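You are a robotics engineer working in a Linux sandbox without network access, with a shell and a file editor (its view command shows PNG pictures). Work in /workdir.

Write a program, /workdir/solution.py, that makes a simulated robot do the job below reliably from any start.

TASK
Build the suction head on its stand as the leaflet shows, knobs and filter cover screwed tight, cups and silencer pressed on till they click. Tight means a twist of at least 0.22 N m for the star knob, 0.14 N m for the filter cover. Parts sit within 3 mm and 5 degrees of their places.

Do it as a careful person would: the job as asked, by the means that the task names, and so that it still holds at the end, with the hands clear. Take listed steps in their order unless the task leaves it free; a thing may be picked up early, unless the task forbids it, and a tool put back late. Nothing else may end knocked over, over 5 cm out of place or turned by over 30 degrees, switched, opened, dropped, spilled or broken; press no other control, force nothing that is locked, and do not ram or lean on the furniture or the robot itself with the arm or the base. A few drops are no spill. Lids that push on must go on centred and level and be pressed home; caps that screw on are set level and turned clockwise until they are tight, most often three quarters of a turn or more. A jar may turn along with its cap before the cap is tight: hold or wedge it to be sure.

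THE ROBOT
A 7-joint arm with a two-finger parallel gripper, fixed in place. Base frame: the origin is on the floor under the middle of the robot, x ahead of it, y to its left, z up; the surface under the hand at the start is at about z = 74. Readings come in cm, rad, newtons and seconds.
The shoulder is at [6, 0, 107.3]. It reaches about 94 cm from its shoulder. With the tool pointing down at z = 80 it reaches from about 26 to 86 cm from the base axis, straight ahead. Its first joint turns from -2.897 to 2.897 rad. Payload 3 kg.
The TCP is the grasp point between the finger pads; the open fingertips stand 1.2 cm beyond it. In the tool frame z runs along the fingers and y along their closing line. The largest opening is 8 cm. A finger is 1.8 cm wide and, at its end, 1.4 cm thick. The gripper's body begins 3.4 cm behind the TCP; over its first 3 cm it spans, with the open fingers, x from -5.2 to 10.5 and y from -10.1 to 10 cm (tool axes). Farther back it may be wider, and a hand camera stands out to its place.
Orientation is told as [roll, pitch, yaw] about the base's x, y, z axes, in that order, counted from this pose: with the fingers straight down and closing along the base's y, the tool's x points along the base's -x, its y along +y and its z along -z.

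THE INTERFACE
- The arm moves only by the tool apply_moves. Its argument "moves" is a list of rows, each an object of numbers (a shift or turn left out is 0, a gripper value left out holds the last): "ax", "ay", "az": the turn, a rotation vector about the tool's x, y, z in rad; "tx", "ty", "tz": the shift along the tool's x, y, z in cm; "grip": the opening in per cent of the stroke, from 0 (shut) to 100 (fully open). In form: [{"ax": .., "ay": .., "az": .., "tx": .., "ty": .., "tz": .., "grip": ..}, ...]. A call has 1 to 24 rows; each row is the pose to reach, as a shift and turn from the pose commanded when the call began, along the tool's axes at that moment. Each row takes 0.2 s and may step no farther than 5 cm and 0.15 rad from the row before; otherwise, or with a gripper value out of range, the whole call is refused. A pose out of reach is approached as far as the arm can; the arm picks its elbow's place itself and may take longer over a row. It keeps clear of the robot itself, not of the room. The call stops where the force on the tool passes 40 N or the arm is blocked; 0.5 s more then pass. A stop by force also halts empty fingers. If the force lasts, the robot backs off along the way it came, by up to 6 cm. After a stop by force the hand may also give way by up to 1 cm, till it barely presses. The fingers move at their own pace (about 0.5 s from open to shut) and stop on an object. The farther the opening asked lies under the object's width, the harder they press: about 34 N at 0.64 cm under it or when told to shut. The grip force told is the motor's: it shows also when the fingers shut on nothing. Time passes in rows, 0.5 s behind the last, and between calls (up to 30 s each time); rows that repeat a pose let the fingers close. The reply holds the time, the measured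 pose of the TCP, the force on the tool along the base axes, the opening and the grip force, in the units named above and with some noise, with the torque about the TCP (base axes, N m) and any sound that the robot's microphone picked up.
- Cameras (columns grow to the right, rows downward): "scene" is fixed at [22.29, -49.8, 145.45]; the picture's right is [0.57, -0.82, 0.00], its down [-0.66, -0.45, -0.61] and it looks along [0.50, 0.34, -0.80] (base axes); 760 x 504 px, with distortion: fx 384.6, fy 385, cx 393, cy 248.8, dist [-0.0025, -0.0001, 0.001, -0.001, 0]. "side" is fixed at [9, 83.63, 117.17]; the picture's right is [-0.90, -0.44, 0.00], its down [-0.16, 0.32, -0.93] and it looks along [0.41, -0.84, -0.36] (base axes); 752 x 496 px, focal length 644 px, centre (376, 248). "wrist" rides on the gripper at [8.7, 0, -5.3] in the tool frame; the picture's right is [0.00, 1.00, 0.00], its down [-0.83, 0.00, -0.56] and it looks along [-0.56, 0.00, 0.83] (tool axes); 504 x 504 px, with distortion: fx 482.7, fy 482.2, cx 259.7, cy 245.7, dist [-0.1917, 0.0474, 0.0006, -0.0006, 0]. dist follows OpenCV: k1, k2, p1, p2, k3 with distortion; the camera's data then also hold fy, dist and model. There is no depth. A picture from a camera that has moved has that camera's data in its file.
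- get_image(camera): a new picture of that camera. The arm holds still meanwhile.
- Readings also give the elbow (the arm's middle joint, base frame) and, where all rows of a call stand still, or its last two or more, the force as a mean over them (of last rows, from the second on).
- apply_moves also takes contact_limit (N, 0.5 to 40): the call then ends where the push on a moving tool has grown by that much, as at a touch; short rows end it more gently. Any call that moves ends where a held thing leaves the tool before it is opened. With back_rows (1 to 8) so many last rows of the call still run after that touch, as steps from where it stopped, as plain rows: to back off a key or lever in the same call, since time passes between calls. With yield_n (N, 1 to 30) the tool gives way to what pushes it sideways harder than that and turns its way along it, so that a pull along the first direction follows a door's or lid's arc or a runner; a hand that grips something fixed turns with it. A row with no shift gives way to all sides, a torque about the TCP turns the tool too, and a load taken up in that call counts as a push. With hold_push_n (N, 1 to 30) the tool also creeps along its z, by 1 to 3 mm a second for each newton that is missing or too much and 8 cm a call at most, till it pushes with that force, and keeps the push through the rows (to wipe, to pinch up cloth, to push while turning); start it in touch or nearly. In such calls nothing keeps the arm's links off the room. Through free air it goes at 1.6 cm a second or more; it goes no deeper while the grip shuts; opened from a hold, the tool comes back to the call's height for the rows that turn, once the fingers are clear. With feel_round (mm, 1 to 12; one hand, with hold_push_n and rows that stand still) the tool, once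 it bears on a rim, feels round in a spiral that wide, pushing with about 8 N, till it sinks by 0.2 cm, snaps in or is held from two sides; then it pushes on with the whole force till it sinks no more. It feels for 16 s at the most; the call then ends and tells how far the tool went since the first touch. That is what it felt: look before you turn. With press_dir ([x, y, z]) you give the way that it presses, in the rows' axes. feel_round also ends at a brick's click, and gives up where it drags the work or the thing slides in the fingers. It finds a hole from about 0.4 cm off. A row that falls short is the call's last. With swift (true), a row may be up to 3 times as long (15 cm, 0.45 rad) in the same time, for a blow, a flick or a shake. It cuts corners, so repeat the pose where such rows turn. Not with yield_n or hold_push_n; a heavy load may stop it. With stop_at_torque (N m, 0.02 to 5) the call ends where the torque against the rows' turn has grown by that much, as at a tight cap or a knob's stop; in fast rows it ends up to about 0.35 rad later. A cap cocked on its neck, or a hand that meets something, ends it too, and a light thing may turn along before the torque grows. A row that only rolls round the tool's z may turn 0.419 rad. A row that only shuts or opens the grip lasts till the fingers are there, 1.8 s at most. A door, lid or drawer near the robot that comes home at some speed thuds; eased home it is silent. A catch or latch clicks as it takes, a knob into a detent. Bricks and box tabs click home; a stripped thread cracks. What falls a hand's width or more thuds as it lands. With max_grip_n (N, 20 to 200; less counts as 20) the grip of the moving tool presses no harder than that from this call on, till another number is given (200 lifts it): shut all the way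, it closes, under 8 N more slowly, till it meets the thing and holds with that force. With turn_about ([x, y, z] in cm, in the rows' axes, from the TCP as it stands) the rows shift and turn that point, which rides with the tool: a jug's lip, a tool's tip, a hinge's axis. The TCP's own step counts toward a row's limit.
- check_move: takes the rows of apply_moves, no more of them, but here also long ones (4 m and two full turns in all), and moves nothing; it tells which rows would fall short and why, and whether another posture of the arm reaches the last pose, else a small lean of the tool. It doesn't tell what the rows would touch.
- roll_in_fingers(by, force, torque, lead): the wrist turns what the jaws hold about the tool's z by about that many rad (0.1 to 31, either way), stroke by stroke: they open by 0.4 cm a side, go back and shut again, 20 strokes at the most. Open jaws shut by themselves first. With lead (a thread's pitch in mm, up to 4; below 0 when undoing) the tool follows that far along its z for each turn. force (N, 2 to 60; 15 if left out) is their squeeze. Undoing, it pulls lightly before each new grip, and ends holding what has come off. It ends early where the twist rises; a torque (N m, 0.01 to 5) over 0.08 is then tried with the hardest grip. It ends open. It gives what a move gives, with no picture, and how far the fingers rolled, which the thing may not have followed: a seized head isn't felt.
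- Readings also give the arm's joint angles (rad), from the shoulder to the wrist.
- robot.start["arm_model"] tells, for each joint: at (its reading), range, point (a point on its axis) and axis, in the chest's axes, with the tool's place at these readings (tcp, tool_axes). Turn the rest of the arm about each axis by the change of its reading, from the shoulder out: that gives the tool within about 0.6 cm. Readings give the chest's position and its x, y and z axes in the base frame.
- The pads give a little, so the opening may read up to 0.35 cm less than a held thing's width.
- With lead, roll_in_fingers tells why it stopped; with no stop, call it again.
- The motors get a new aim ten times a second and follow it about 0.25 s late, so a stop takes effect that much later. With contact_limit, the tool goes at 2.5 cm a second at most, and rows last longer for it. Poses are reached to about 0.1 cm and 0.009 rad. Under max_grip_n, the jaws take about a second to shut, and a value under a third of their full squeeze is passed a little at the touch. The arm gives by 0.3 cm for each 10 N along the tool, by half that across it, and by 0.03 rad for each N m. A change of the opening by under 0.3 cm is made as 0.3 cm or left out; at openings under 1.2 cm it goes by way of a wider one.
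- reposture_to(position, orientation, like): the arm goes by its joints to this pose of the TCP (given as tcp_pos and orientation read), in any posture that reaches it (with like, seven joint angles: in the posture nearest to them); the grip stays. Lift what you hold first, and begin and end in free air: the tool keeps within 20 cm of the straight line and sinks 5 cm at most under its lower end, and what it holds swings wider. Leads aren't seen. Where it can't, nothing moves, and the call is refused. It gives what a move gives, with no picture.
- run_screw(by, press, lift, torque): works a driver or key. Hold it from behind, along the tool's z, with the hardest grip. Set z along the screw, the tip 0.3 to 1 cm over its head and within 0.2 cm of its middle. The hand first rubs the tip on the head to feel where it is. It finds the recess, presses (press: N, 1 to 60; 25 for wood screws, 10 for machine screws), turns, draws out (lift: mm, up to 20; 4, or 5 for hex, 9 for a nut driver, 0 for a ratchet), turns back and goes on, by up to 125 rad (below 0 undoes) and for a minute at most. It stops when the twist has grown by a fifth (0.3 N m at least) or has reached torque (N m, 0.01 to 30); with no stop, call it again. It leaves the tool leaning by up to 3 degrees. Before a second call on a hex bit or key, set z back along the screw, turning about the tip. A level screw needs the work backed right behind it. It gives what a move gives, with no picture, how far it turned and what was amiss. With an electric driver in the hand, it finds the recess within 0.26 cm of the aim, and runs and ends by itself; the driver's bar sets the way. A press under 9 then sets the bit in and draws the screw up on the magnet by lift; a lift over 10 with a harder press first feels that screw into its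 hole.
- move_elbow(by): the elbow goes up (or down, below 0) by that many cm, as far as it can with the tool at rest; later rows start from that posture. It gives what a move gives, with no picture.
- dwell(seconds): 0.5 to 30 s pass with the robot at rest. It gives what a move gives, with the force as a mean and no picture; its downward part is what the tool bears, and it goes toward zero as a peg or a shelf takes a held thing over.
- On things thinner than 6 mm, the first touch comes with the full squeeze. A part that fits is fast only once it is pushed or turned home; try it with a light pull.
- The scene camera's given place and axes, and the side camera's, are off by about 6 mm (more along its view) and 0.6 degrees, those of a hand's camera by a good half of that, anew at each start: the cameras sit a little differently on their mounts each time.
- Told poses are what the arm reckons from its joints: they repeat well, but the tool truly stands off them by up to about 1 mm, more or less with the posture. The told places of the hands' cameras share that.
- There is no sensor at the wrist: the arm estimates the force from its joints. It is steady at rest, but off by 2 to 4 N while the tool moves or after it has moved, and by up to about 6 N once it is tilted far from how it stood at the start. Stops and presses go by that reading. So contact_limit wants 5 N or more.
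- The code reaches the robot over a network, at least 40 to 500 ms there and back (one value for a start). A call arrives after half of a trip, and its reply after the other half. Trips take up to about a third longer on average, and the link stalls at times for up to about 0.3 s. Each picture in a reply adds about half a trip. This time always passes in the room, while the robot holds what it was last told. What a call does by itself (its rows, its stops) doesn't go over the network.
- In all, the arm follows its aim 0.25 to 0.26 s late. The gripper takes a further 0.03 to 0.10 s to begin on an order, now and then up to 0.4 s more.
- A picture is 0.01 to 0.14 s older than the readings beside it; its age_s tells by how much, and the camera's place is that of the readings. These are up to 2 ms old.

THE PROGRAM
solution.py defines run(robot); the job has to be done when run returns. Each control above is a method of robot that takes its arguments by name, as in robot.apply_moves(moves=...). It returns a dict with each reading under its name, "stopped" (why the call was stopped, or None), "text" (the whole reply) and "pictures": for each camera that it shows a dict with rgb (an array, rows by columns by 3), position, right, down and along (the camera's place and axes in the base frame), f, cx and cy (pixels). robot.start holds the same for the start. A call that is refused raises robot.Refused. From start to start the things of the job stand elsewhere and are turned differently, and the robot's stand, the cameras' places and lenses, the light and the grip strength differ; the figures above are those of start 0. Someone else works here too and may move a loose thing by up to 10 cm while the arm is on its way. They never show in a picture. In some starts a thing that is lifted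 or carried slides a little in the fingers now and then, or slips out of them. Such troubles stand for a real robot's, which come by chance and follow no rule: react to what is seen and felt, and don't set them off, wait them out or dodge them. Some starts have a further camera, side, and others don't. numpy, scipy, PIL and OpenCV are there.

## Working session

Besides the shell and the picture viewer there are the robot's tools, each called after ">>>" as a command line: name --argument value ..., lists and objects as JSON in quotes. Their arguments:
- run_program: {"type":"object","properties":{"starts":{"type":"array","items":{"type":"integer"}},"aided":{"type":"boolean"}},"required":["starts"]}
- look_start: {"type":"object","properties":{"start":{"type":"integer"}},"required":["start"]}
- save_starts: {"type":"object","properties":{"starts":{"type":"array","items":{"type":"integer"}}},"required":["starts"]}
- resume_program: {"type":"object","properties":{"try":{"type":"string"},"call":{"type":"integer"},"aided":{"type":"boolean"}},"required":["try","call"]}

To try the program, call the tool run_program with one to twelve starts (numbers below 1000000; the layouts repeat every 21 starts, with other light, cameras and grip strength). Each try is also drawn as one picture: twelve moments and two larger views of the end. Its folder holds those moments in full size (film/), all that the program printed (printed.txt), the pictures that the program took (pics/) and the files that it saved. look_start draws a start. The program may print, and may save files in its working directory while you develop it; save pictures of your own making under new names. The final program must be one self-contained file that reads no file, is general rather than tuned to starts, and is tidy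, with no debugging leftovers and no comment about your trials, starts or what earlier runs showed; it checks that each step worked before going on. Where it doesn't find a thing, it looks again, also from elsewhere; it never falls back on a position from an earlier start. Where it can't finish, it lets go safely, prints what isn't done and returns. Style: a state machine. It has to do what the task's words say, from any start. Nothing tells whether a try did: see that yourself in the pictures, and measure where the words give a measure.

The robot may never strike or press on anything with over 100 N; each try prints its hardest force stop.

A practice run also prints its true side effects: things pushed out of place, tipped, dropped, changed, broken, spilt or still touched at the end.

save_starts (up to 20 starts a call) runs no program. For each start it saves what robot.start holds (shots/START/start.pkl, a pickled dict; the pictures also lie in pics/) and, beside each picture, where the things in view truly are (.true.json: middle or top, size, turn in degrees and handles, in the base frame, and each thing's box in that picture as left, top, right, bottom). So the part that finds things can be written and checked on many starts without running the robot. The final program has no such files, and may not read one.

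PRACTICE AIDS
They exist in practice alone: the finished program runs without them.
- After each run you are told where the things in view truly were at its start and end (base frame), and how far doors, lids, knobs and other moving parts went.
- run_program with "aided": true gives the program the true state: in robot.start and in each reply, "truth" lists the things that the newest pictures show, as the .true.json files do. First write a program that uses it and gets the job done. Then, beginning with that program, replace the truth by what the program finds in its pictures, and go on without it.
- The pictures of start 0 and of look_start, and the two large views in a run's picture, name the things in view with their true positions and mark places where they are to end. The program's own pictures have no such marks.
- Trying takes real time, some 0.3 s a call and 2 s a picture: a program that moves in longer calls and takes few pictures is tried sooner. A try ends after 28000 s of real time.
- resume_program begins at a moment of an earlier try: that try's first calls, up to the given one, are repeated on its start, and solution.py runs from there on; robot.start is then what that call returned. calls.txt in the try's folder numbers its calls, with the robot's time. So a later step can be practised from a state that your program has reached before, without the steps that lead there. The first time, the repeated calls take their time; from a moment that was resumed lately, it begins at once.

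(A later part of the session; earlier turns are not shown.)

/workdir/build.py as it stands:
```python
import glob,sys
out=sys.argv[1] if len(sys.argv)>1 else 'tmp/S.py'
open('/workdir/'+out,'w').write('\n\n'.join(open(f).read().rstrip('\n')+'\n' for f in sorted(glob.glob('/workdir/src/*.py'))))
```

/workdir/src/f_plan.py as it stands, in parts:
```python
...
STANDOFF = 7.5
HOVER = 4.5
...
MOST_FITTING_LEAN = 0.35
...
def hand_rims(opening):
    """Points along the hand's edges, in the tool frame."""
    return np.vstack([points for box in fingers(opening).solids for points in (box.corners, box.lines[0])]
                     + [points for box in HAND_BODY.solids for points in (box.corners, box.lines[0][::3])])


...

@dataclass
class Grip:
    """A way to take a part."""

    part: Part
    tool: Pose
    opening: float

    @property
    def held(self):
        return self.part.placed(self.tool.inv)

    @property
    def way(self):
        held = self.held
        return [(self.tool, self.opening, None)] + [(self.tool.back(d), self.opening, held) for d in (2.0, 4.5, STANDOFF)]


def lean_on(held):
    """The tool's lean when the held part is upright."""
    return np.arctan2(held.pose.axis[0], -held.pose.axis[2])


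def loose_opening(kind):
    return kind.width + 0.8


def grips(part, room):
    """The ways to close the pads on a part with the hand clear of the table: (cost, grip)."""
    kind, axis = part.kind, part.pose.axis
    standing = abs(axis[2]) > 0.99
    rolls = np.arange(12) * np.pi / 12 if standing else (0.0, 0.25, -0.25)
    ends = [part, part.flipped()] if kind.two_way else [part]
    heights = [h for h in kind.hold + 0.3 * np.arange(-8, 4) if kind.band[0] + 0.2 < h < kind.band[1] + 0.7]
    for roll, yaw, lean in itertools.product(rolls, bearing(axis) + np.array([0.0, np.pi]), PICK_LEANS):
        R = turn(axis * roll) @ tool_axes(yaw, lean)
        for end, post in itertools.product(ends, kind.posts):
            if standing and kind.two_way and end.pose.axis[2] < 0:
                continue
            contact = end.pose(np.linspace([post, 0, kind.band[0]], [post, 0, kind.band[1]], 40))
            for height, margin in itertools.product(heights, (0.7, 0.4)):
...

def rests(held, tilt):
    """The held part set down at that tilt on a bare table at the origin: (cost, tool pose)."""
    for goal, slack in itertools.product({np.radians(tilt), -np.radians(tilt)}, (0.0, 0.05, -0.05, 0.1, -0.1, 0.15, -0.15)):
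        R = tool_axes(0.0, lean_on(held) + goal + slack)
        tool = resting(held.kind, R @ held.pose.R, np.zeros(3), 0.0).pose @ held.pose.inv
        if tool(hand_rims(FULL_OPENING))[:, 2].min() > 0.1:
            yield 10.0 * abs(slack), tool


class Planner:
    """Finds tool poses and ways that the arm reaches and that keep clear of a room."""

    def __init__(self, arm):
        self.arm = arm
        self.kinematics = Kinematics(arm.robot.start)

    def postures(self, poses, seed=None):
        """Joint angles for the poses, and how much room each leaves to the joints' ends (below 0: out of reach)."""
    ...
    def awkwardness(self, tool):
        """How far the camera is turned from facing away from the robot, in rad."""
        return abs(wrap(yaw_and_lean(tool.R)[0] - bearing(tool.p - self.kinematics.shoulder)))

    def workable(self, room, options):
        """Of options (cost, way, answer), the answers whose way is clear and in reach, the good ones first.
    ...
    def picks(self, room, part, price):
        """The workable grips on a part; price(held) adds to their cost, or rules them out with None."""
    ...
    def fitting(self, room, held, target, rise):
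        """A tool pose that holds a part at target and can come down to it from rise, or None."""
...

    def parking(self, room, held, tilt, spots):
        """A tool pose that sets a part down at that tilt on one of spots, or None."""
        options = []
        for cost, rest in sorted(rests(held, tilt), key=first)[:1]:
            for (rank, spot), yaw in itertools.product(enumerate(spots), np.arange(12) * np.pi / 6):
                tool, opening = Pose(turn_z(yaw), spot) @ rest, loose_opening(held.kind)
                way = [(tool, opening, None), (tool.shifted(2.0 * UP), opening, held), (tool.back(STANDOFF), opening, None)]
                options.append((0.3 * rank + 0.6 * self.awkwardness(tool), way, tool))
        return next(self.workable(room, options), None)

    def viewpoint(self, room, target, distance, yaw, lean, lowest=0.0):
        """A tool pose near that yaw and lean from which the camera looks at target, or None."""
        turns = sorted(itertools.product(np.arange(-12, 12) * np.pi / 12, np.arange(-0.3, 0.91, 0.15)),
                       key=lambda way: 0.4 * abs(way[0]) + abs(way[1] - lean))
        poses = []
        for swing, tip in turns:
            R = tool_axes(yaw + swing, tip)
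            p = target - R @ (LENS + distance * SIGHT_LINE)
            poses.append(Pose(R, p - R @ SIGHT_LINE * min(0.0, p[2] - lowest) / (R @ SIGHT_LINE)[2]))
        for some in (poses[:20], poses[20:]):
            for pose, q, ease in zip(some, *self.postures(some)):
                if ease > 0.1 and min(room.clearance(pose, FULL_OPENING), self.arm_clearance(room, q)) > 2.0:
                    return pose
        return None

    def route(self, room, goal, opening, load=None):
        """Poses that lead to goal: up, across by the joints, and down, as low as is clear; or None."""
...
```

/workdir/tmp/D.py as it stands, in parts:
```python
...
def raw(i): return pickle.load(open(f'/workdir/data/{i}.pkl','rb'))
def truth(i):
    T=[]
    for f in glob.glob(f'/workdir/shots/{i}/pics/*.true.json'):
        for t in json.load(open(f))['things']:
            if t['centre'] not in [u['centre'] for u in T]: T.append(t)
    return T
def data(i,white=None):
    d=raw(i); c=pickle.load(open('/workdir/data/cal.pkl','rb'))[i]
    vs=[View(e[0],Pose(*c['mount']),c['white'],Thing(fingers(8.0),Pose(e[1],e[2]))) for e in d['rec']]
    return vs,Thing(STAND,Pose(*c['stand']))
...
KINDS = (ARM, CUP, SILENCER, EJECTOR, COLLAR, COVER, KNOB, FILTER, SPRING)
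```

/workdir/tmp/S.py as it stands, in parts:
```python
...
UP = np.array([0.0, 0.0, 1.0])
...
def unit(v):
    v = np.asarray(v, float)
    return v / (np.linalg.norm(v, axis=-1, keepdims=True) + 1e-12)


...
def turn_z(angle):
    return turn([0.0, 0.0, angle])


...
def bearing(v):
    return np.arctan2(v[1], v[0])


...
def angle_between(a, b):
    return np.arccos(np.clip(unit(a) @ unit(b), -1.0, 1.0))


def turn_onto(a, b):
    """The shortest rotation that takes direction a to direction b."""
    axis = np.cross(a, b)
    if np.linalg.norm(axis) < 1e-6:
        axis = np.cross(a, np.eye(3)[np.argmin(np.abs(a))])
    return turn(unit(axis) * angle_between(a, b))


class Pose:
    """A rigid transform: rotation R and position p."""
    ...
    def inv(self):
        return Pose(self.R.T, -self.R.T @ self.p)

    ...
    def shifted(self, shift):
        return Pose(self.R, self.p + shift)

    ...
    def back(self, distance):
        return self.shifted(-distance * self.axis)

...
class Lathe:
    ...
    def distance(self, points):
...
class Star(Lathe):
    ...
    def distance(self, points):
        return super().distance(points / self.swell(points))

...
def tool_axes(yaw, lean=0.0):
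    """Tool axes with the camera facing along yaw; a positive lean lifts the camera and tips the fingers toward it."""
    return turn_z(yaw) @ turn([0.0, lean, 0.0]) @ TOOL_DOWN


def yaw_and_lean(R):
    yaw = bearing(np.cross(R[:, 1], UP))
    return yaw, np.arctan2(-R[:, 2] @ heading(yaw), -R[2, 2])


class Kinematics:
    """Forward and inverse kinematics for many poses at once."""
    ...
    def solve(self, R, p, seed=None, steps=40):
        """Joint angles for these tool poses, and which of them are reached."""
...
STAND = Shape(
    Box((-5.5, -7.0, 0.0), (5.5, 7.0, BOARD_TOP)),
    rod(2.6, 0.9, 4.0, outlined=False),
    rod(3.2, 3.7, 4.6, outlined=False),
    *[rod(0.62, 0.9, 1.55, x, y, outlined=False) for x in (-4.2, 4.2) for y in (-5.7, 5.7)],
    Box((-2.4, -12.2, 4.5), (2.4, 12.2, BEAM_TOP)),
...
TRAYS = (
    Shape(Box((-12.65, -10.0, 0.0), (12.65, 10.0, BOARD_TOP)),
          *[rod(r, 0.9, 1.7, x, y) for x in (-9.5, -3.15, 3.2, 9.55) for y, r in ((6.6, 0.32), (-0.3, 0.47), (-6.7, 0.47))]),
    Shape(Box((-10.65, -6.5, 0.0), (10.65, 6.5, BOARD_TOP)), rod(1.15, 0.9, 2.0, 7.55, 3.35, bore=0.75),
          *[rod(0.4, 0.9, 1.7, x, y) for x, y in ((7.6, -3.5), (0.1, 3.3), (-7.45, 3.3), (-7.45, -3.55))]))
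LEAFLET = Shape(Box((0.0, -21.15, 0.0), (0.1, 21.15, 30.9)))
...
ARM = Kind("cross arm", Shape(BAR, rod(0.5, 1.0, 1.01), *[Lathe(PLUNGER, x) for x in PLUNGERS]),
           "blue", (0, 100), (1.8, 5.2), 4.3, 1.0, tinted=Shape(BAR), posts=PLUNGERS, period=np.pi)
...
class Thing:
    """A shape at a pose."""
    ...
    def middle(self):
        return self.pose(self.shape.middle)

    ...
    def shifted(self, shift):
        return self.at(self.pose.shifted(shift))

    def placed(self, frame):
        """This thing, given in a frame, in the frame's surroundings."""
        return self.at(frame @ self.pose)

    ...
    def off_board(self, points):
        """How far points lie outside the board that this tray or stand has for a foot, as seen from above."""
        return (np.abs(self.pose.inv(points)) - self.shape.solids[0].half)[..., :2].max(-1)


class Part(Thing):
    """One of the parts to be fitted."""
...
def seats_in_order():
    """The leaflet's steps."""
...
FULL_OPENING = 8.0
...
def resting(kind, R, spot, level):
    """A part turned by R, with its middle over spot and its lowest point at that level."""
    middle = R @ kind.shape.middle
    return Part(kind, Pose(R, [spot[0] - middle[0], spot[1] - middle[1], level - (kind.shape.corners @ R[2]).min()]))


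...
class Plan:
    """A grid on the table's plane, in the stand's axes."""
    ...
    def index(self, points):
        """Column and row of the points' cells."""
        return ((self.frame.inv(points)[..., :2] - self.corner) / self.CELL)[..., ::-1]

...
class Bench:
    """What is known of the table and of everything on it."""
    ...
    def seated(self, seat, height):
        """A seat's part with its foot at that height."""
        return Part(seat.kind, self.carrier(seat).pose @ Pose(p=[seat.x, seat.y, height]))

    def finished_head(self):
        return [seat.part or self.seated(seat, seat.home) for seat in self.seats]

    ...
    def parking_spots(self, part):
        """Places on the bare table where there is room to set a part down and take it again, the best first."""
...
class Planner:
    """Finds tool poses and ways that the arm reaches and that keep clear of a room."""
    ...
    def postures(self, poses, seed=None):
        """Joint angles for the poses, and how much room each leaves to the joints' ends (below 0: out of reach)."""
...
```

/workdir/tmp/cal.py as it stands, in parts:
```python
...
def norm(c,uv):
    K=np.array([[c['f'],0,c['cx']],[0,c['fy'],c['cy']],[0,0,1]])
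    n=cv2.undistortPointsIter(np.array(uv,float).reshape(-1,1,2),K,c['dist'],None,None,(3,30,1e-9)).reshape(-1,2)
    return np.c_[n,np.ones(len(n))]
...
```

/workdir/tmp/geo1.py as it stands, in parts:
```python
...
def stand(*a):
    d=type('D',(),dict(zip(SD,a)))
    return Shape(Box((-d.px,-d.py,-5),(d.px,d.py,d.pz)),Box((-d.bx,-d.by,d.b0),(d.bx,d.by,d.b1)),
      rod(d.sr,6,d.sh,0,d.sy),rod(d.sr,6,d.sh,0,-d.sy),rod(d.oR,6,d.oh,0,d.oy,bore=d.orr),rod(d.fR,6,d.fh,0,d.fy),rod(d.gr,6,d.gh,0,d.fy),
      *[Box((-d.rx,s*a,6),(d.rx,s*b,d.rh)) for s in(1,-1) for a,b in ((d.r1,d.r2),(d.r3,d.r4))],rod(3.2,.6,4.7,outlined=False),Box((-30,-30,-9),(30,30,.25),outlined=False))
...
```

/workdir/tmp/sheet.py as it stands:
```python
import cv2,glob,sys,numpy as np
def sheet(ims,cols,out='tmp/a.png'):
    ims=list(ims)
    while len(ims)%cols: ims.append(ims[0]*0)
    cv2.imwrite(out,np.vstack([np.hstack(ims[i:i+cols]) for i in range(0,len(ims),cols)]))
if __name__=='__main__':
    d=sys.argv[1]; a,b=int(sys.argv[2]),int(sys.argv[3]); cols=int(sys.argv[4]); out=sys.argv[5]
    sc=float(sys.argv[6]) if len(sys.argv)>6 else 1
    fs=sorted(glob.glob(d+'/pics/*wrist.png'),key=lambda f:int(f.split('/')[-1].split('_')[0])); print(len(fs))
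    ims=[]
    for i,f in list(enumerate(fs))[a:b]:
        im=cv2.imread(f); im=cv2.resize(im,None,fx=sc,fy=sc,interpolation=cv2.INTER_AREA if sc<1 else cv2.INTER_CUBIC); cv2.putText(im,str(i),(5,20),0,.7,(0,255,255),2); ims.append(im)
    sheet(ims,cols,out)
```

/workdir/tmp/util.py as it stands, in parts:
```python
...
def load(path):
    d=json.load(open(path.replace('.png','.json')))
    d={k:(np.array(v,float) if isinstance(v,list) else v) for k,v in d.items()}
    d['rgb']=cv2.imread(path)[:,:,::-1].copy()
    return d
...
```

View /workdir/tmp/a.png

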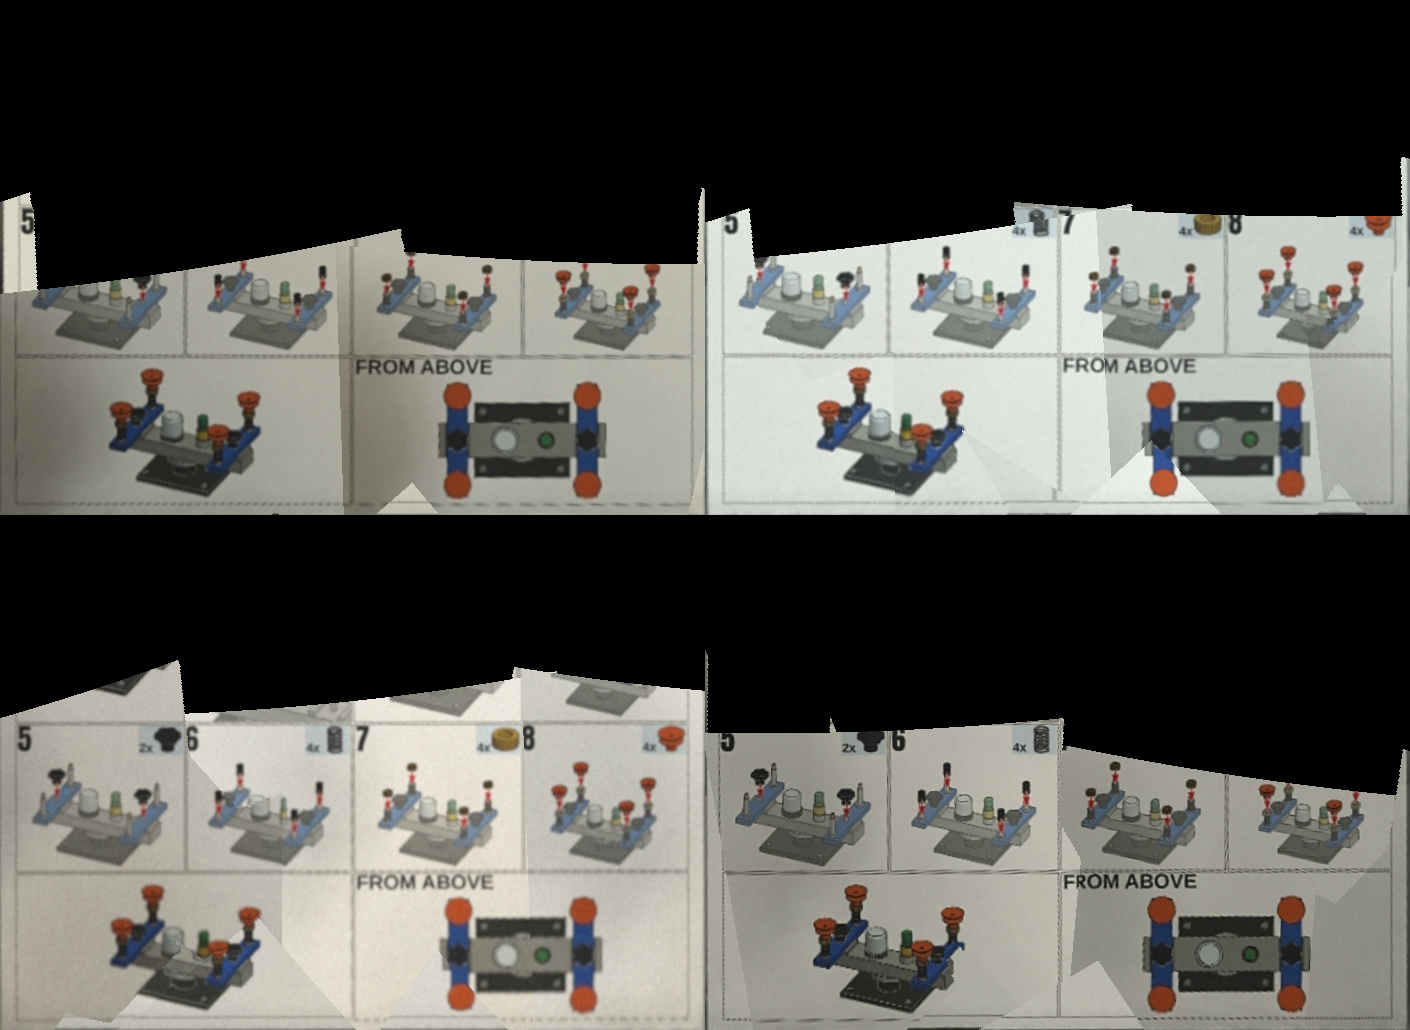

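```bash
cd /workdir/tmp; cat > t23.py <<'E'
from D import *
for i in range(1,22):
    vs,st=data(i); c=pickle.load(open(f'/workdir/data/c{i}.pkl','rb')); pl=Plan(st.pose)
    P=st.pose.inv(pl.points[c[3]>0]); L=np.array([st.pose.inv(p) for _,_,p in c[5]]); T=np.array([st.pose.inv(t['centre']) for t in truth(i)]); A=np.vstack([L,T]); W=st.pose(A)
    r=np.hypot(W[:,0],W[:,1])
    print(i,st.pose.p[:2].round(0),'%.0f'%np.degrees(bearing(st.pose.R[:,0])),'table',P.min(0)[:2].round(0),P.max(0)[:2].round(0),'parts',A.min(0)[:2].round(0),A.max(0)[:2].round(0),'r %.0f %.0f'%(r.min(),r.max()),'leaf',st.pose.inv(c[4][1])[:2].round(0),'clut',(c[2][:,2].max()-74).round(0),len(c[2]),'start z',raw(i)['start']['tcp_pos'][2], open(glob.glob(f'/workdir/runs/01[234]_start{i}/printed.txt')[0]).read()[:10])
E
python3 t23.py
```

```text
1 [46. 40.] 45 table [-22. -60.] [46. 60.] parts [-20. -47.] [25. 47.] r 44 90 leaf [25. -1.] clut 30.0 7869 start z 110.17 0.54 0.52 
2 [46. 40.] 45 table [-22. -60.] [46. 59.] parts [-18. -52.] [27. 43.] r 43 92 leaf [22.  4.] clut 30.0 8169 start z 102.86 0.57 0.55 
3 [42. 44.] 45 table [-22. -60.] [46. 60.] parts [-19. -49.] [14. 46.] r 45 79 leaf [22.  5.] clut 30.0 8541 start z 104.96 0.58 0.57 
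4 [46. 40.] 45 table [-22. -60.] [46. 60.] parts [-19. -50.] [25. 45.] r 45 90 leaf [23.  4.] clut 30.0 7655 start z 111.68 0.6 0.58 1
5 [39. 47.] 45 table [-22. -60.] [46. 60.] parts [-18. -49.] [14. 43.] r 48 84 leaf [21. -3.] clut 30.0 8681 start z 109.2 0.58 0.62 
6 [50. 44.] 45 table [-22. -60.] [50. 70.] parts [-19. -32.] [19. 50.] r 51 88 leaf [23.  4.] clut 30.0 14236 start z 110.46 0.56 0.55 
7 [56. 11.] 0 table [-22. -60.] [46. 60.] parts [-21. -54.] [24. 47.] r 39 91 leaf [23. -0.] clut 30.0 8653 start z 102.4 0.49 0.49 
8 [49. 44.] 45 table [-22. -59.] [50. 70.] parts [-20. -37.] [21. 48.] r 48 91 leaf [22. -1.] clut 30.0 16084 start z 105.13 0.66 0.58 
9 [34. 51.] 90 table [-22. -59.] [46. 60.] parts [-21. -48.] [18. 45.] r 32 93 leaf [24.  5.] clut 30.0 8081 start z 111.41 0.58 0.56 
10 [66.  6.] 0 table [-22. -60.] [46. 60.] parts [-23. -52.] [20. 47.] r 50 93 leaf [20.  9.] clut 30.0 8826 start z 110.38 0.48 0.47 
11 [53. 26.] 45 table [-22. -60.] [46. 60.] parts [-20. -48.] [13. 44.] r 43 88 leaf [22. -1.] clut 30.0 8532 start z 110.14 0.6 0.49 1
12 [61. 16.] 0 table [-22. -60.] [46. 60.] parts [-20. -47.] [18. 42.] r 46 84 leaf [17. -8.] clut 30.0 9729 start z 111.57 0.48 0.58 
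13 [46. 11.] -0 table [-22. -60.] [46. 60.] parts [-19. -51.] [19. 47.] r 30 81 leaf [20.  0.] clut 30.0 8874 start z 105.35 0.53 0.53 
14 [46. 21.] -0 table [-22. -60.] [46. 70.] parts [-18. -43.] [23. 49.] r 33 86 leaf [19.  5.] clut 30.0 14148 start z 103.68 0.56 0.63 
15 [46. 40.] 45 table [-22. -60.] [46. 60.] parts [-19. -52.] [18. 46.] r 44 90 leaf [20.  1.] clut 30.0 8054 start z 102.15 0.57 0.54 
16 [49. 37.] 45 table [-22. -60.] [46. 60.] parts [-20. -52.] [16. 43.] r 45 92 leaf [22.  3.] clut 30.0 7766 start z 108.15 0.21 0.63 
17 [46. 31.] -0 table [-22. -60.] [46. 70.] parts [-18. -52.] [14. 49.] r 33 91 leaf [20.  8.] clut 30.0 14758 start z 109.24 0.45 0.47 
18 [60. 26.] 45 table [-22. -59.] [46. 60.] parts [-19. -46.] [16. 46.] r 43 92 leaf [20.  8.] clut 30.0 9409 start z 103.1 0.63 0.52 
19 [42. 44.] 45 table [-22. -60.] [46. 60.] parts [-20. -49.] [22. 49.] r 47 88 leaf [22. -2.] clut 30.0 8368 start z 103.36 0.42 0.51 
20 [51. -4.] -0 table [-22. -60.] [46. 60.] parts [-19. -53.] [17. 48.] r 41 80 leaf [20.  3.] clut 30.0 9303 start z 107.84 0.59 0.64 
21 [51. -4.] 0 table [-22. -59.] [46. 60.] parts [-19. -54.] [25. 38.] r 34 83 leaf [24. -4.] clut 30.0 8631 start z 103.67 0.47 0.62 
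```

```bash
cd /workdir/tmp; cat t16.py; cat > t23.py <<'E'
from D import *
for i in range(1,22):
    vs,st=data(i); c=pickle.load(open(f'/workdir/data/c{i}.pkl','rb')); T=truth(i); sh=Kinematics(raw(i)['start']).shoulder
    print(i,sh.round(0),[(n[:4],int(np.linalg.norm((p-sh)[:2])),int(np.degrees(np.arccos(R[2,2]))),any(np.linalg.norm((p-t['centre'])[:2])<2 for t in T)) for n,R,p in c[5] if not 32<np.linalg.norm((p-sh)[:2])<77])
E
python3 t23.py
```

```text
from D import *
import sys
ims=[]; K={k.name:k for k in KINDS}
for i in map(int,sys.argv[1].split(',')):
    C,tr,cl,table,lf,loose=pickle.load(open(f'/workdir/data/c{i}.pkl','rb'))
    vs,st=data(i); plan=Plan(st.pose)
    im=np.dstack([plan.mean(vs[:13],[v.rgb[...,c] for v in vs[:13]],0.) for c in (2,1,0)]).astype(np.uint8); im[table==0]//=2
    im=cv2.resize(im,None,fx=1.4,fy=1.4); ix=lambda p:tuple((plan.index(np.array(p))*1.4).astype(int))
    for p in cl[np.argsort(cl[:,2])]: cv2.circle(im,ix(p),0,(255-int((p[2]-74)*8),0,int((p[2]-74)*8)),1)
    for t in [Thing(LEAFLET,Pose(*lf))]+[Thing(TRAYS[k],Pose(R,p)) for k,R,p in tr]:
        for p in t.edges(t.pose.p+[0,0,99])[0]: cv2.circle(im,ix(p),0,(0,255,0),1)
    for t in truth(i): cv2.circle(im,ix(t['centre']),4,(255,255,255),1)
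    for c in C:
        if c[1] in (SPRING.name,FILTER.name): cv2.drawMarker(im,ix(c[3]),(0,255,255) if c[1]=='spring' else (255,255,0),0,5)
    cv2.putText(im,str(i),(2,15),0,.5,(0,255,255)); ims.append(im)
sheet(ims,3,'/workdir/tmp/a.png')
1 [  6.   0. 107.] [('coll', 87, 0, True), ('sile', 77, 90, False), ('spri', 77, 0, True)]
2 [  6.   0. 107.] [('cup', 84, 0, False), ('coll', 85, 0, True), ('star', 86, 0, True)]
3 [  6.   0. 107.] [('cup', 78, 0, False)]
4 [  6.  -0. 107.] [('cup', 87, 0, False), ('sile', 77, 90, False), ('spri', 78, 0, True)]
5 [  6.   0. 107.] [('cup', 83, 0, True), ('spri', 78, 0, True)]
6 [  6.   0. 107.] [('cup', 82, 0, False), ('coll', 77, 0, True), ('coll', 85, 0, True), ('sile', 77, 90, False), ('spri', 79, 0, True)]
7 [  6.   0. 107.] [('cup', 77, 0, True), ('coll', 85, 0, True), ('spri', 81, 0, True)]
8 [  6.   0. 107.] [('cup', 78, 0, False), ('cup', 86, 0, False), ('star', 79, 0, True), ('spri', 88, 0, True)]
9 [  6.  -0. 107.] [('ejec', 78, 0, True), ('star', 88, 0, True), ('filt', 86, 0, True)]
10 [  6.   0. 107.] [('cup', 77, 0, True), ('coll', 88, 0, True), ('ejec', 82, 0, True), ('spri', 80, 0, True)]
11 [  6.   0. 107.] [('cros', 79, 0, True), ('filt', 82, 0, True)]
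12 [  6.   0. 107.] [('cup', 78, 0, True), ('star', 77, 0, True)]
13 [  6.   0. 107.] [('cup', 27, 0, True), ('coll', 29, 0, True), ('sile', 24, 89, False)]
14 [  6.   0. 107.] [('cup', 81, 0, False), ('spri', 28, 0, True), ('filt', 26, 0, True), ('spri', 78, 0, True)]
15 [  6.   0. 107.] [('cup', 80, 0, True), ('cros', 83, 0, True), ('star', 82, 0, True)]
16 [  6.  -0. 107.] [('star', 85, 0, True), ('filt', 81, 0, False)]
17 [  6.   0. 107.] [('cup', 78, 0, False), ('cup', 86, 0, False), ('coll', 77, 0, True), ('filt', 27, 0, True), ('spri', 88, 0, True)]
18 [  6.   0. 107.] [('star', 85, 0, True), ('sile', 86, 61, False), ('filt', 81, 0, True)]
19 [  6.   0. 107.] [('coll', 85, 0, True), ('coll', 81, 0, True), ('spri', 85, 0, True), ('spri', 81, 0, True)]
20 [  6.   0. 107.] []
21 [  6.   0. 107.] [('cup', 31, 0, False), ('cup', 77, 0, False), ('coll', 27, 0, True)]
```

```bash
cd /workdir/tmp; python3 t16.py 1,7,10,17,18,20; cat > t24.py <<'E'
from D import *
k=Kinematics(raw(1)['start']); print(k.low,k.high); print(k.points); print(k.at)
class A: pass
a=A(); a.robot=A(); a.robot.start=raw(1)['start']; pl=Planner(a)
for lean in (-.5,-.3,0,.15,.3,.45,.6,.75,.92):
    rs=np.arange(15,100,1.); q,e=pl.postures([Pose(tool_axes(0,lean),[6+r,0,76]) for r in rs])
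    q2,ok=k.solve(np.array([tool_axes(0,lean)]*len(rs)),np.array([[6+r,0,76] for r in rs]))
    print(lean,rs[e>0][[0,-1]],q[e>0][-1],rs[ok][[0,-1]],q2[ok][-1])
E
python3 t24.py
```

```text
[-2.86 -1.73 -2.86  0.1  -2.86 -0.58 -3.65] [2.86 1.73 2.86 3.04 2.86 3.12 2.08]
[[  5.99   0.01 107.3 ]
 [  5.99   0.01 107.3 ]
 [  2.99  -5.19 138.32]
 [  7.02   1.83 139.89]
 [ 26.08  34.97 130.87]
 [ 26.08  34.97 130.87]
 [ 30.47  42.6  120.18]]
[ 1.05 -0.19  0.    2.21  0.    1.13  1.05]
-0.5 [55. 87.] [-0.    1.44  0.    0.69  0.    0.51 -0.  ] [52. 87.] [-0.    1.44  0.    0.69  0.    0.51 -0.  ]
-0.3 [39. 84.] [-0.    1.33  0.    0.81  0.    0.7  -0.  ] [37. 85.] [-0.    1.48  0.    0.54 -0.    0.83 -0.  ]
0 [33. 79.] [-0.    1.29  0.    0.79 -0.    1.06 -0.  ] [20. 80.] [-0.    1.46  0.    0.47 -0.    1.21  0.  ]
0.15 [30. 76.] [-0.    1.28  0.    0.78 -0.    1.23 -0.  ] [29. 76.] [-0.    1.28  0.    0.78 -0.    1.23 -0.  ]
0.3 [27. 73.] [-0.    1.29  0.    0.74 -0.    1.41 -0.  ] [26. 73.] [-0.    1.29  0.    0.74 -0.    1.41 -0.  ]
0.45 [24. 70.] [-0.    1.34  0.    0.65 -0.    1.6  -0.  ] [22. 70.] [-0.    1.34  0.    0.65 -0.    1.6  -0.  ]
0.6 [22. 66.] [-0.    1.27  0.    0.78 -0.    1.68 -0.  ] [19. 66.] [-0.    1.27  0.    0.78 -0.    1.68 -0.  ]
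0.75 [20. 63.] [-0.    1.33  0.    0.71 -0.    1.86 -0.  ] [15. 63.] [-0.    1.33  0.    0.71 -0.    1.86 -0.  ]
0.92 [18. 59.] [-0.    1.32  0.    0.77 -0.    1.98 -0.  ] [15. 59.] [-0.    1.32  0.    0.77 -0.    1.98 -0.  ]
```

View /workdir/tmp/a.png

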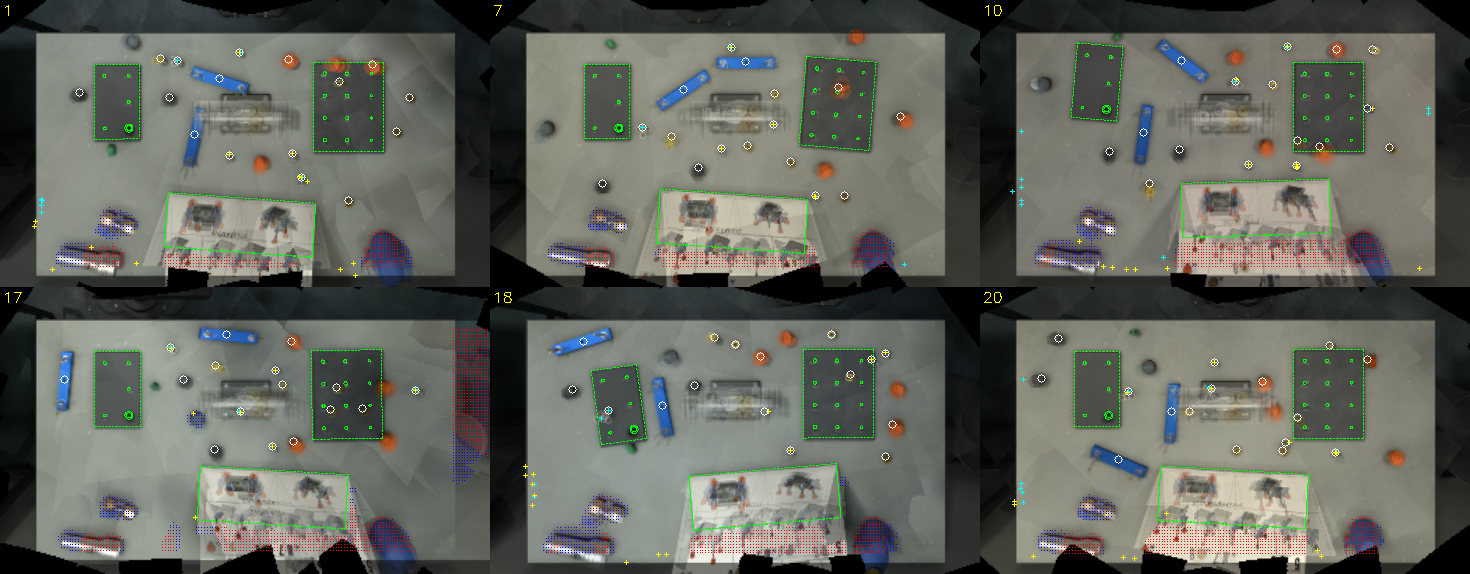

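```bash
cd /workdir; python3 - <<'E'
s=open('src/f_plan.py').read()
old=s[s.index('def rests(held, tilt):'):s.index('class Planner:')]
new='''def rest(held, tilt):
    """The best way to set the held part down at that tilt on a bare table at the origin: (cost, tool pose), or None."""
    foot = held.pose.p[[0, 2]].round(2)
    return resting_tool(held.kind, round(lean_on(held), 2), *foot, tilt)


@functools.lru_cache(4000)
def resting_tool(kind, lean, x, z, tilt):
    held = Pose(tool_axes(0.0, lean).T, [x, 0.0, z])
    sole = np.linalg.norm(kind.shape.corners[kind.shape.corners[:, 2] < 0.01, :2], axis=1).min(initial=1.0, where=True)
    steady = 0.4 * np.arctan2(kind.sole, kind.shape.middle[2]) if tilt == 0 else 0.4
    for slack, side, way in itertools.product(np.arange(0.0, steady, 0.03), (1, -1), (1, -1)):
        R = tool_axes(0.0, lean + way * np.radians(tilt) + side * slack)
        tool = resting(kind, R @ held.R, np.zeros(3), 0.0).pose @ held.inv
        if tool(hand_rims(FULL_OPENING))[:, 2].min() > 0.1:
            return 3.0 * slack / steady, tool
    return None


'''
new=new.replace('''    sole = np.linalg.norm(kind.shape.corners[kind.shape.corners[:, 2] < 0.01, :2], axis=1).min(initial=1.0, where=True)
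    steady = 0.4 * np.arctan2(kind.sole, kind.shape.middle[2]) if tilt == 0 else 0.4
''','''    sole = kind.shape.corners[kind.shape.corners[:, 2] < 0.01, 1].max()
    steady = 0.4 * np.arctan2(sole, kind.shape.middle[2]) if tilt == 0 else 0.4
''')
s=s.replace(old,new)
old=s[s.index('    def parking(self'):s.index('    def viewpoint(')]
new='''    def parking(self, room, held, tilt, spots):
        """A tool pose that sets a part down at that tilt on one of spots, or None."""
        options, found = [], rest(held, tilt)
        for (rank, spot), yaw in itertools.product(enumerate(spots if found else ()), np.arange(12) * np.pi / 6):
            tool, opening = Pose(turn_z(yaw), spot) @ found[1], loose_opening(held.kind)
            way = [(tool, opening, None), (tool.shifted(2.0 * UP), opening, held), (tool.back(STANDOFF), opening, None)]
            options.append((0.3 * rank + 0.6 * self.awkwardness(tool), way, tool))
        return next(self.workable(room, options), None)

'''
s=s.replace(old,new)
s+='''

@dataclass
class Move:
    """A part to be taken with a grip and brought to a seat, or else set down on the table at a tilt."""

    part: Part
    grip: Grip
    seat: Seat = None
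    tilt: float = 0.0


def price_of_fitting(held):
    """What it costs to fit a part that is held like this, or None if that won't do."""
    lean, bar = lean_on(held), abs(bearing(held.pose.p))
    if abs(lean) <= MOST_FITTING_LEAN and (held.kind is not ARM or bar < 1.05):
        return 3.0 * abs(lean) + bar * (held.kind is ARM)
    return None


class Strategy:
    """Chooses the next move."""

    def __init__(self, planner, bench):
        self.planner, self.bench = planner, bench

    def room_without(self, *parts):
        return self.bench.room([part for part in self.bench.loose if part not in parts])

    def to_seat(self, part, seat):
        """The move that brings a part straight to its seat, or None."""
        room, target = self.room_without(part), self.bench.seated(seat, seat.rest).pose
        for grip in itertools.islice(self.planner.picks(room, part, price_of_fitting), 20):
            if self.planner.fitting(room, grip.held, target, seat.entry - seat.rest + HOVER):
                return Move(part, grip, seat)
        return None

    def to_table(self, part, room=None):
        """The move that sets a part down in the open, as near to upright as can be, or None."""
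        room, spots = room or self.room_without(part), self.bench.parking_spots(part)
        for tilt in sorted(tilt for tilt in part.kind.tilts if tilt < np.degrees(part.tilt) + 15):
            def price(held):
                found = rest(held, tilt)
                return found and found[0] + 0.5 * abs(lean_on(held)) * (tilt == 0)

            for grip in itertools.islice(self.planner.picks(room, part, price), 5):
                if self.planner.parking(room, grip.held, tilt, spots):
                    return Move(part, grip, tilt=tilt)
        return None

    def making_room(self, part):
        """The move that takes a neighbour out of the way of a part, or None."""
        near = sorted((other for other in self.bench.loose if other is not part), key=lambda other: other.distance(part.middle))
        for count in (1, 2, 3):
            for blockers in itertools.combinations(near[:4], count):
                if self.to_table(part, self.room_without(part, *blockers)):
                    move = next(filter(None, map(self.to_table, blockers)), None)
                    if move:
                        return move
        return None

    def rescue(self):
        """The move that fetches a part which the finished head would shut in, or None."""
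        for part in self.bench.loose:
            if part.kind is not ARM and self.bench.stand.off_board(part.middle) < 20.0:
                if not self.to_table(part, self.bench.room(self.bench.finished_head())):
                    move = self.to_table(part) or self.making_room(part)
                    if move:
                        return move
        return None

    def toward(self, seat):
        """The next move toward filling a seat, or None."""
        parts = sorted((part for part in self.bench.loose if part.kind is seat.kind),
                       key=lambda part: self.bench.stand.off_board(part.middle))
        for plan in (lambda part: self.to_seat(part, seat), self.to_table, self.making_room):
            move = next(filter(None, map(plan, parts)), None)
            if move:
                return move
        return None
'''
open('src/f_plan.py','w').write(s)
E
python3 build.py; cd tmp; cat > t25.py <<'E'
from D import *
import sys
cv2.setNumThreads(1)
K={k.name:k for k in KINDS}
def bench(i):
    C,tr,cl,table,lf,loose=pickle.load(open(f'/workdir/data/c{i}.pkl','rb')); c=pickle.load(open('/workdir/data/cal.pkl','rb'))[i]
    B=Bench.__new__(Bench); B.stand=Thing(STAND,Pose(*c['stand'])); B.seats=seats_in_order(); B.level=B.stand.pose.p[2]; B.plan=Plan(B.stand.pose); B.table=table
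    B.leaflet=Thing(LEAFLET,Pose(*lf)); B.trays=[Thing(TRAYS[k],Pose(R,p)) for k,R,p in tr]; B.loose=[Part(K[n],Pose(R,p)) for n,R,p in loose]; B.clutter=cl
    return B
class A: pass
def sim(i):
    B=bench(i); a=A(); a.robot=A(); a.robot.start=raw(i)['start']; pl=Planner(a); S=Strategy(pl,B); out=[]; t0=time.time()
    def at(p): a.aim=p; a.joints=pl.postures([p])[0][0]
    def go(room,g,op,load=None):
        w=pl.route(room,g,op,load)
        if w is None: out.append('NOROUTE')
        at(g)
    at(Pose(tool_axes(0),[45,0,107]))
    def do(m):
        room=S.room_without(m.part); go(B.room(),m.grip.tool.back(STANDOFF),m.grip.opening); h=m.grip.held; k=h.kind; B.loose.remove(m.part)
        L=yaw_and_lean(m.grip.tool.R)[1]
        if m.seat:
            rise=m.seat.entry-m.seat.rest+HOVER
            t=pl.fitting(room,h,B.seated(m.seat,m.seat.rest).pose,rise); go(room,t.shifted(rise*UP),k.width,h); m.seat.part=B.seated(m.seat,m.seat.home)
            if abs(L)>.01 or m.grip.opening<k.width+1.3: out.append('%s(%.2f>%.2f)'%(k.name[:4],L,lean_on(h)))
        else:
            t=pl.parking(room,h,m.tilt,B.parking_spots(m.part)); go(room,t.shifted(4*UP),k.width,h); p=h.placed(t)
            ax=UP if m.tilt==0 else unit(p.pose.axis*[1,1,0])*np.sin(np.radians(m.tilt))+UP*np.cos(np.radians(m.tilt))
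            B.loose.append(resting(k,turn_onto(p.pose.axis,ax)@p.pose.R,p.middle,B.level)); at(t.back(STANDOFF))
            out.append('PARK %s %d>%d(%.2f>%.2f s%.2f)'%(k.name[:4],np.degrees(m.part.tilt),m.tilt,L,yaw_and_lean(t.R)[1],angle_between(p.pose.axis,ax)))
    for n,seat in enumerate(B.seats):
        if n==4:
            for _ in range(5):
                m=S.rescue()
                if not m: break
                out.append('rescue'); do(m)
        for tries in range(6):
            m=S.toward(seat)
            if m is None: out.append(('NONE ' if any(p.kind is seat.kind for p in B.loose) else 'missing ')+seat.kind.name); break
            do(m)
            if seat.part: break
        else: out.append('LOOP')
        seat.part=seat.part or B.seated(seat,seat.home)
    print(i,'%.0fs'%(time.time()-t0),' '.join(out),flush=True)
if __name__=='__main__':
    for i in map(int,sys.argv[1:]): sim(i)
E
timeout 500 python3 t25.py 21 1
```

```text
Traceback (most recent call last):
  File "/workdir/tmp/t25.py", line 46, in <module>
    for i in map(int,sys.argv[1:]): sim(i)
                                    ~~~^^^
  File "/workdir/tmp/t25.py", line 40, in sim
    do(m)
    ~~^^^
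  File "/workdir/tmp/t25.py", line 20, in do
    room=S.room_without(m.part); go(B.room(),m.grip.tool.back(STANDOFF),m.grip.opening); h=m.grip.held; k=h.kind; B.loose.remove(m.part)
                                 ~~^^^^^^^^^^^^^^^^^^^^^^^^^^^^^^^^^^^^^^^^^^^^^^^^^^^^
  File "/workdir/tmp/t25.py", line 15, in go
    w=pl.route(room,g,op,load)
  File "/workdir/tmp/S.py", line 1423, in route
    for pose in [up] * (up.p[2] > start.p[2]) + across + [over] * (1 + (over.p[2] > goal.p[2])) + [goal]:
                ~~~~~^~~~~~~~~~~~~~~~~~~~~~~~
TypeError: can't multiply sequence by non-int of type 'numpy.bool'
```

```bash
cd /workdir; python3 - <<'E'
s=open('src/f_plan.py').read()
s=s.replace("for pose in [up] * (up.p[2] > start.p[2]) + across + [over] * (1 + (over.p[2] > goal.p[2])) + [goal]:","for pose in [up, *across, over, goal]:")
open('src/f_plan.py','w').write(s)
E
python3 build.py; cd tmp; timeout 500 python3 t25.py 21 & cd /workdir/tmp; timeout 500 python3 t25.py 1; wait
```

```text
1 58s PARK sile 90>0(-0.42>0.97 s0.18) PARK cros 0>0(0.30>0.30 s0.00) spri(0.15>0.15) spri(0.15>0.15) PARK coll 0>0(0.60>0.60 s0.00) cup(0.15>0.15)
21 80s PARK sile 90>90(-0.15>-0.15 s0.00) PARK sile 89>0(-0.48>1.06 s0.03) cros(0.30>0.30) spri(0.15>0.15) coll(0.30>0.30) PARK coll 0>0(0.45>0.45 s0.00) PARK cup 0>0(0.75>0.75 s0.00)
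```

```bash
cd /workdir/tmp; timeout 500 python3 -m cProfile -s cumtime t25.py 21 | head -45
```

```text
21 99s PARK sile 90>90(-0.15>-0.15 s0.00) PARK sile 89>0(-0.48>1.06 s0.03) cros(0.30>0.30) spri(0.15>0.15) coll(0.30>0.30) PARK coll 0>0(0.45>0.45 s0.00) PARK cup 0>0(0.75>0.75 s0.00)
         45876822 function calls (45859148 primitive calls) in 99.489 seconds

   Ordered by: cumulative time

   ncalls  tottime  percall  cumtime  percall filename:lineno(function)
    401/1    0.004    0.000   99.516   99.516 {built-in method builtins.exec}
        1    0.001    0.001   99.516   99.516 t25.py:1(<module>)
        1    0.001    0.001   99.074   99.074 t25.py:11(sim)
       73    0.224    0.003   84.831    1.162 S.py:1361(picks)
  161/137    0.000    0.000   81.772    0.597 {built-in method builtins.next}
       24    0.000    0.000   75.967    3.165 S.py:1501(toward)
       30    0.016    0.001   68.323    2.277 S.py:1505(<lambda>)
       30    0.124    0.004   68.307    2.277 S.py:1459(to_seat)
      183    0.119    0.001   64.159    0.351 S.py:1340(workable)
    28917   11.715    0.000   48.551    0.002 S.py:1222(clearance)
  3686924   38.805    0.000   38.805    0.000 {method 'reduce' of 'numpy.ufunc' objects}
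  1414701    0.485    0.000   24.780    0.000 {method 'max' of 'numpy.ndarray' objects}
  1414701    0.285    0.000   24.295    0.000 _methods.py:41(_amax)
       11    0.099    0.009   23.409    2.128 S.py:1467(to_table)
   162826    2.127    0.000   19.552    0.000 S.py:1273(grips)
        1    0.010    0.010   15.821   15.821 S.py:1491(rescue)
   226132    3.352    0.000   13.769    0.000 S.py:1212(headroom)
    16342    4.189    0.000   13.322    0.001 S.py:1209(near)
   414024    5.029    0.000   13.230    0.000 _linalg.py:2623(norm)
   678811    2.120    0.000    9.017    0.000 S.py:458(off_board)
       24    0.004    0.000    7.272    0.303 t25.py:19(do)
  1352491    5.590    0.000    5.852    0.000 S.py:72(__call__)
       15    0.008    0.001    5.576    0.372 S.py:1382(parking)
    69963    0.020    0.000    4.297    0.000 _methods.py:66(_all)
    28917    0.018    0.000    4.263    0.000 {method 'all' of 'numpy.ndarray' objects}
    80508    0.133    0.000    4.115    0.000 S.py:1336(awkwardness)
   347755    1.836    0.000    4.112    0.000 S.py:195(distance)
    80536    0.374    0.000    3.852    0.000 S.py:291(yaw_and_lean)
  1154943    2.446    0.000    3.809    0.000 S.py:75(inv)
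       40    0.005    0.000    3.745    0.094 S.py:1373(fitting)
       48    0.001    0.000    3.503    0.073 t25.py:14(go)
    85829    1.059    0.000    3.446    0.000 numeric.py:1556(cross)
   240346    0.144    0.000    3.412    0.000 S.py:1254(held)
       48    0.027    0.001    3.410    0.071 S.py:1406(route)
      394    0.020    0.000    3.217    0.008 S.py:1322(postures)
      394    0.552    0.001    3.178    0.008 S.py:333(solve)
   250833    0.137    0.000    2.717    0.000 S.py:441(placed)
  2069235    0.905    0.000    2.414    0.000 S.py:65(__init__)
    77476    0.297    0.000    2.204    0.000 S.py:1258(way)
```

```bash
cd /workdir/tmp; (timeout 570 python3 t25.py 20 18 14 16 & timeout 570 python3 t25.py 2 4 5 8; wait)
```

```text
2 205s PARK sile 90>90(0.00>0.00 s0.00) PARK sile 89>0(-0.42>1.03 s0.12) rescue PARK coll 0>0(0.45>0.45 s0.00) rescue PARK spri 0>0(0.30>0.30 s0.00) rescue PARK spri 0>0(0.30>0.30 s0.00) cros(0.15>0.15) PARK star 0>0(-0.53>-0.53 s0.00) NONE collar cup(-0.30>-0.30) PARK cup 59>60(0.60>0.60 s0.00) PARK cup 60>0(-0.14>0.90 s0.00)
4 89s PARK ejec 90>90(0.60>0.60 s0.00) PARK ejec 89>90(0.15>0.15 s0.00) PARK ejec 89>0(-0.48>1.09 s0.00) PARK sile 90>90(0.00>-0.00 s0.00) PARK sile 89>0(-0.48>1.06 s0.03) star(-0.15>-0.15) spri(-0.15>-0.15) PARK spri 0>0(0.75>0.75 s0.00) cup(-0.30>-0.30) PARK cup 0>0(0.75>0.75 s0.00)
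```

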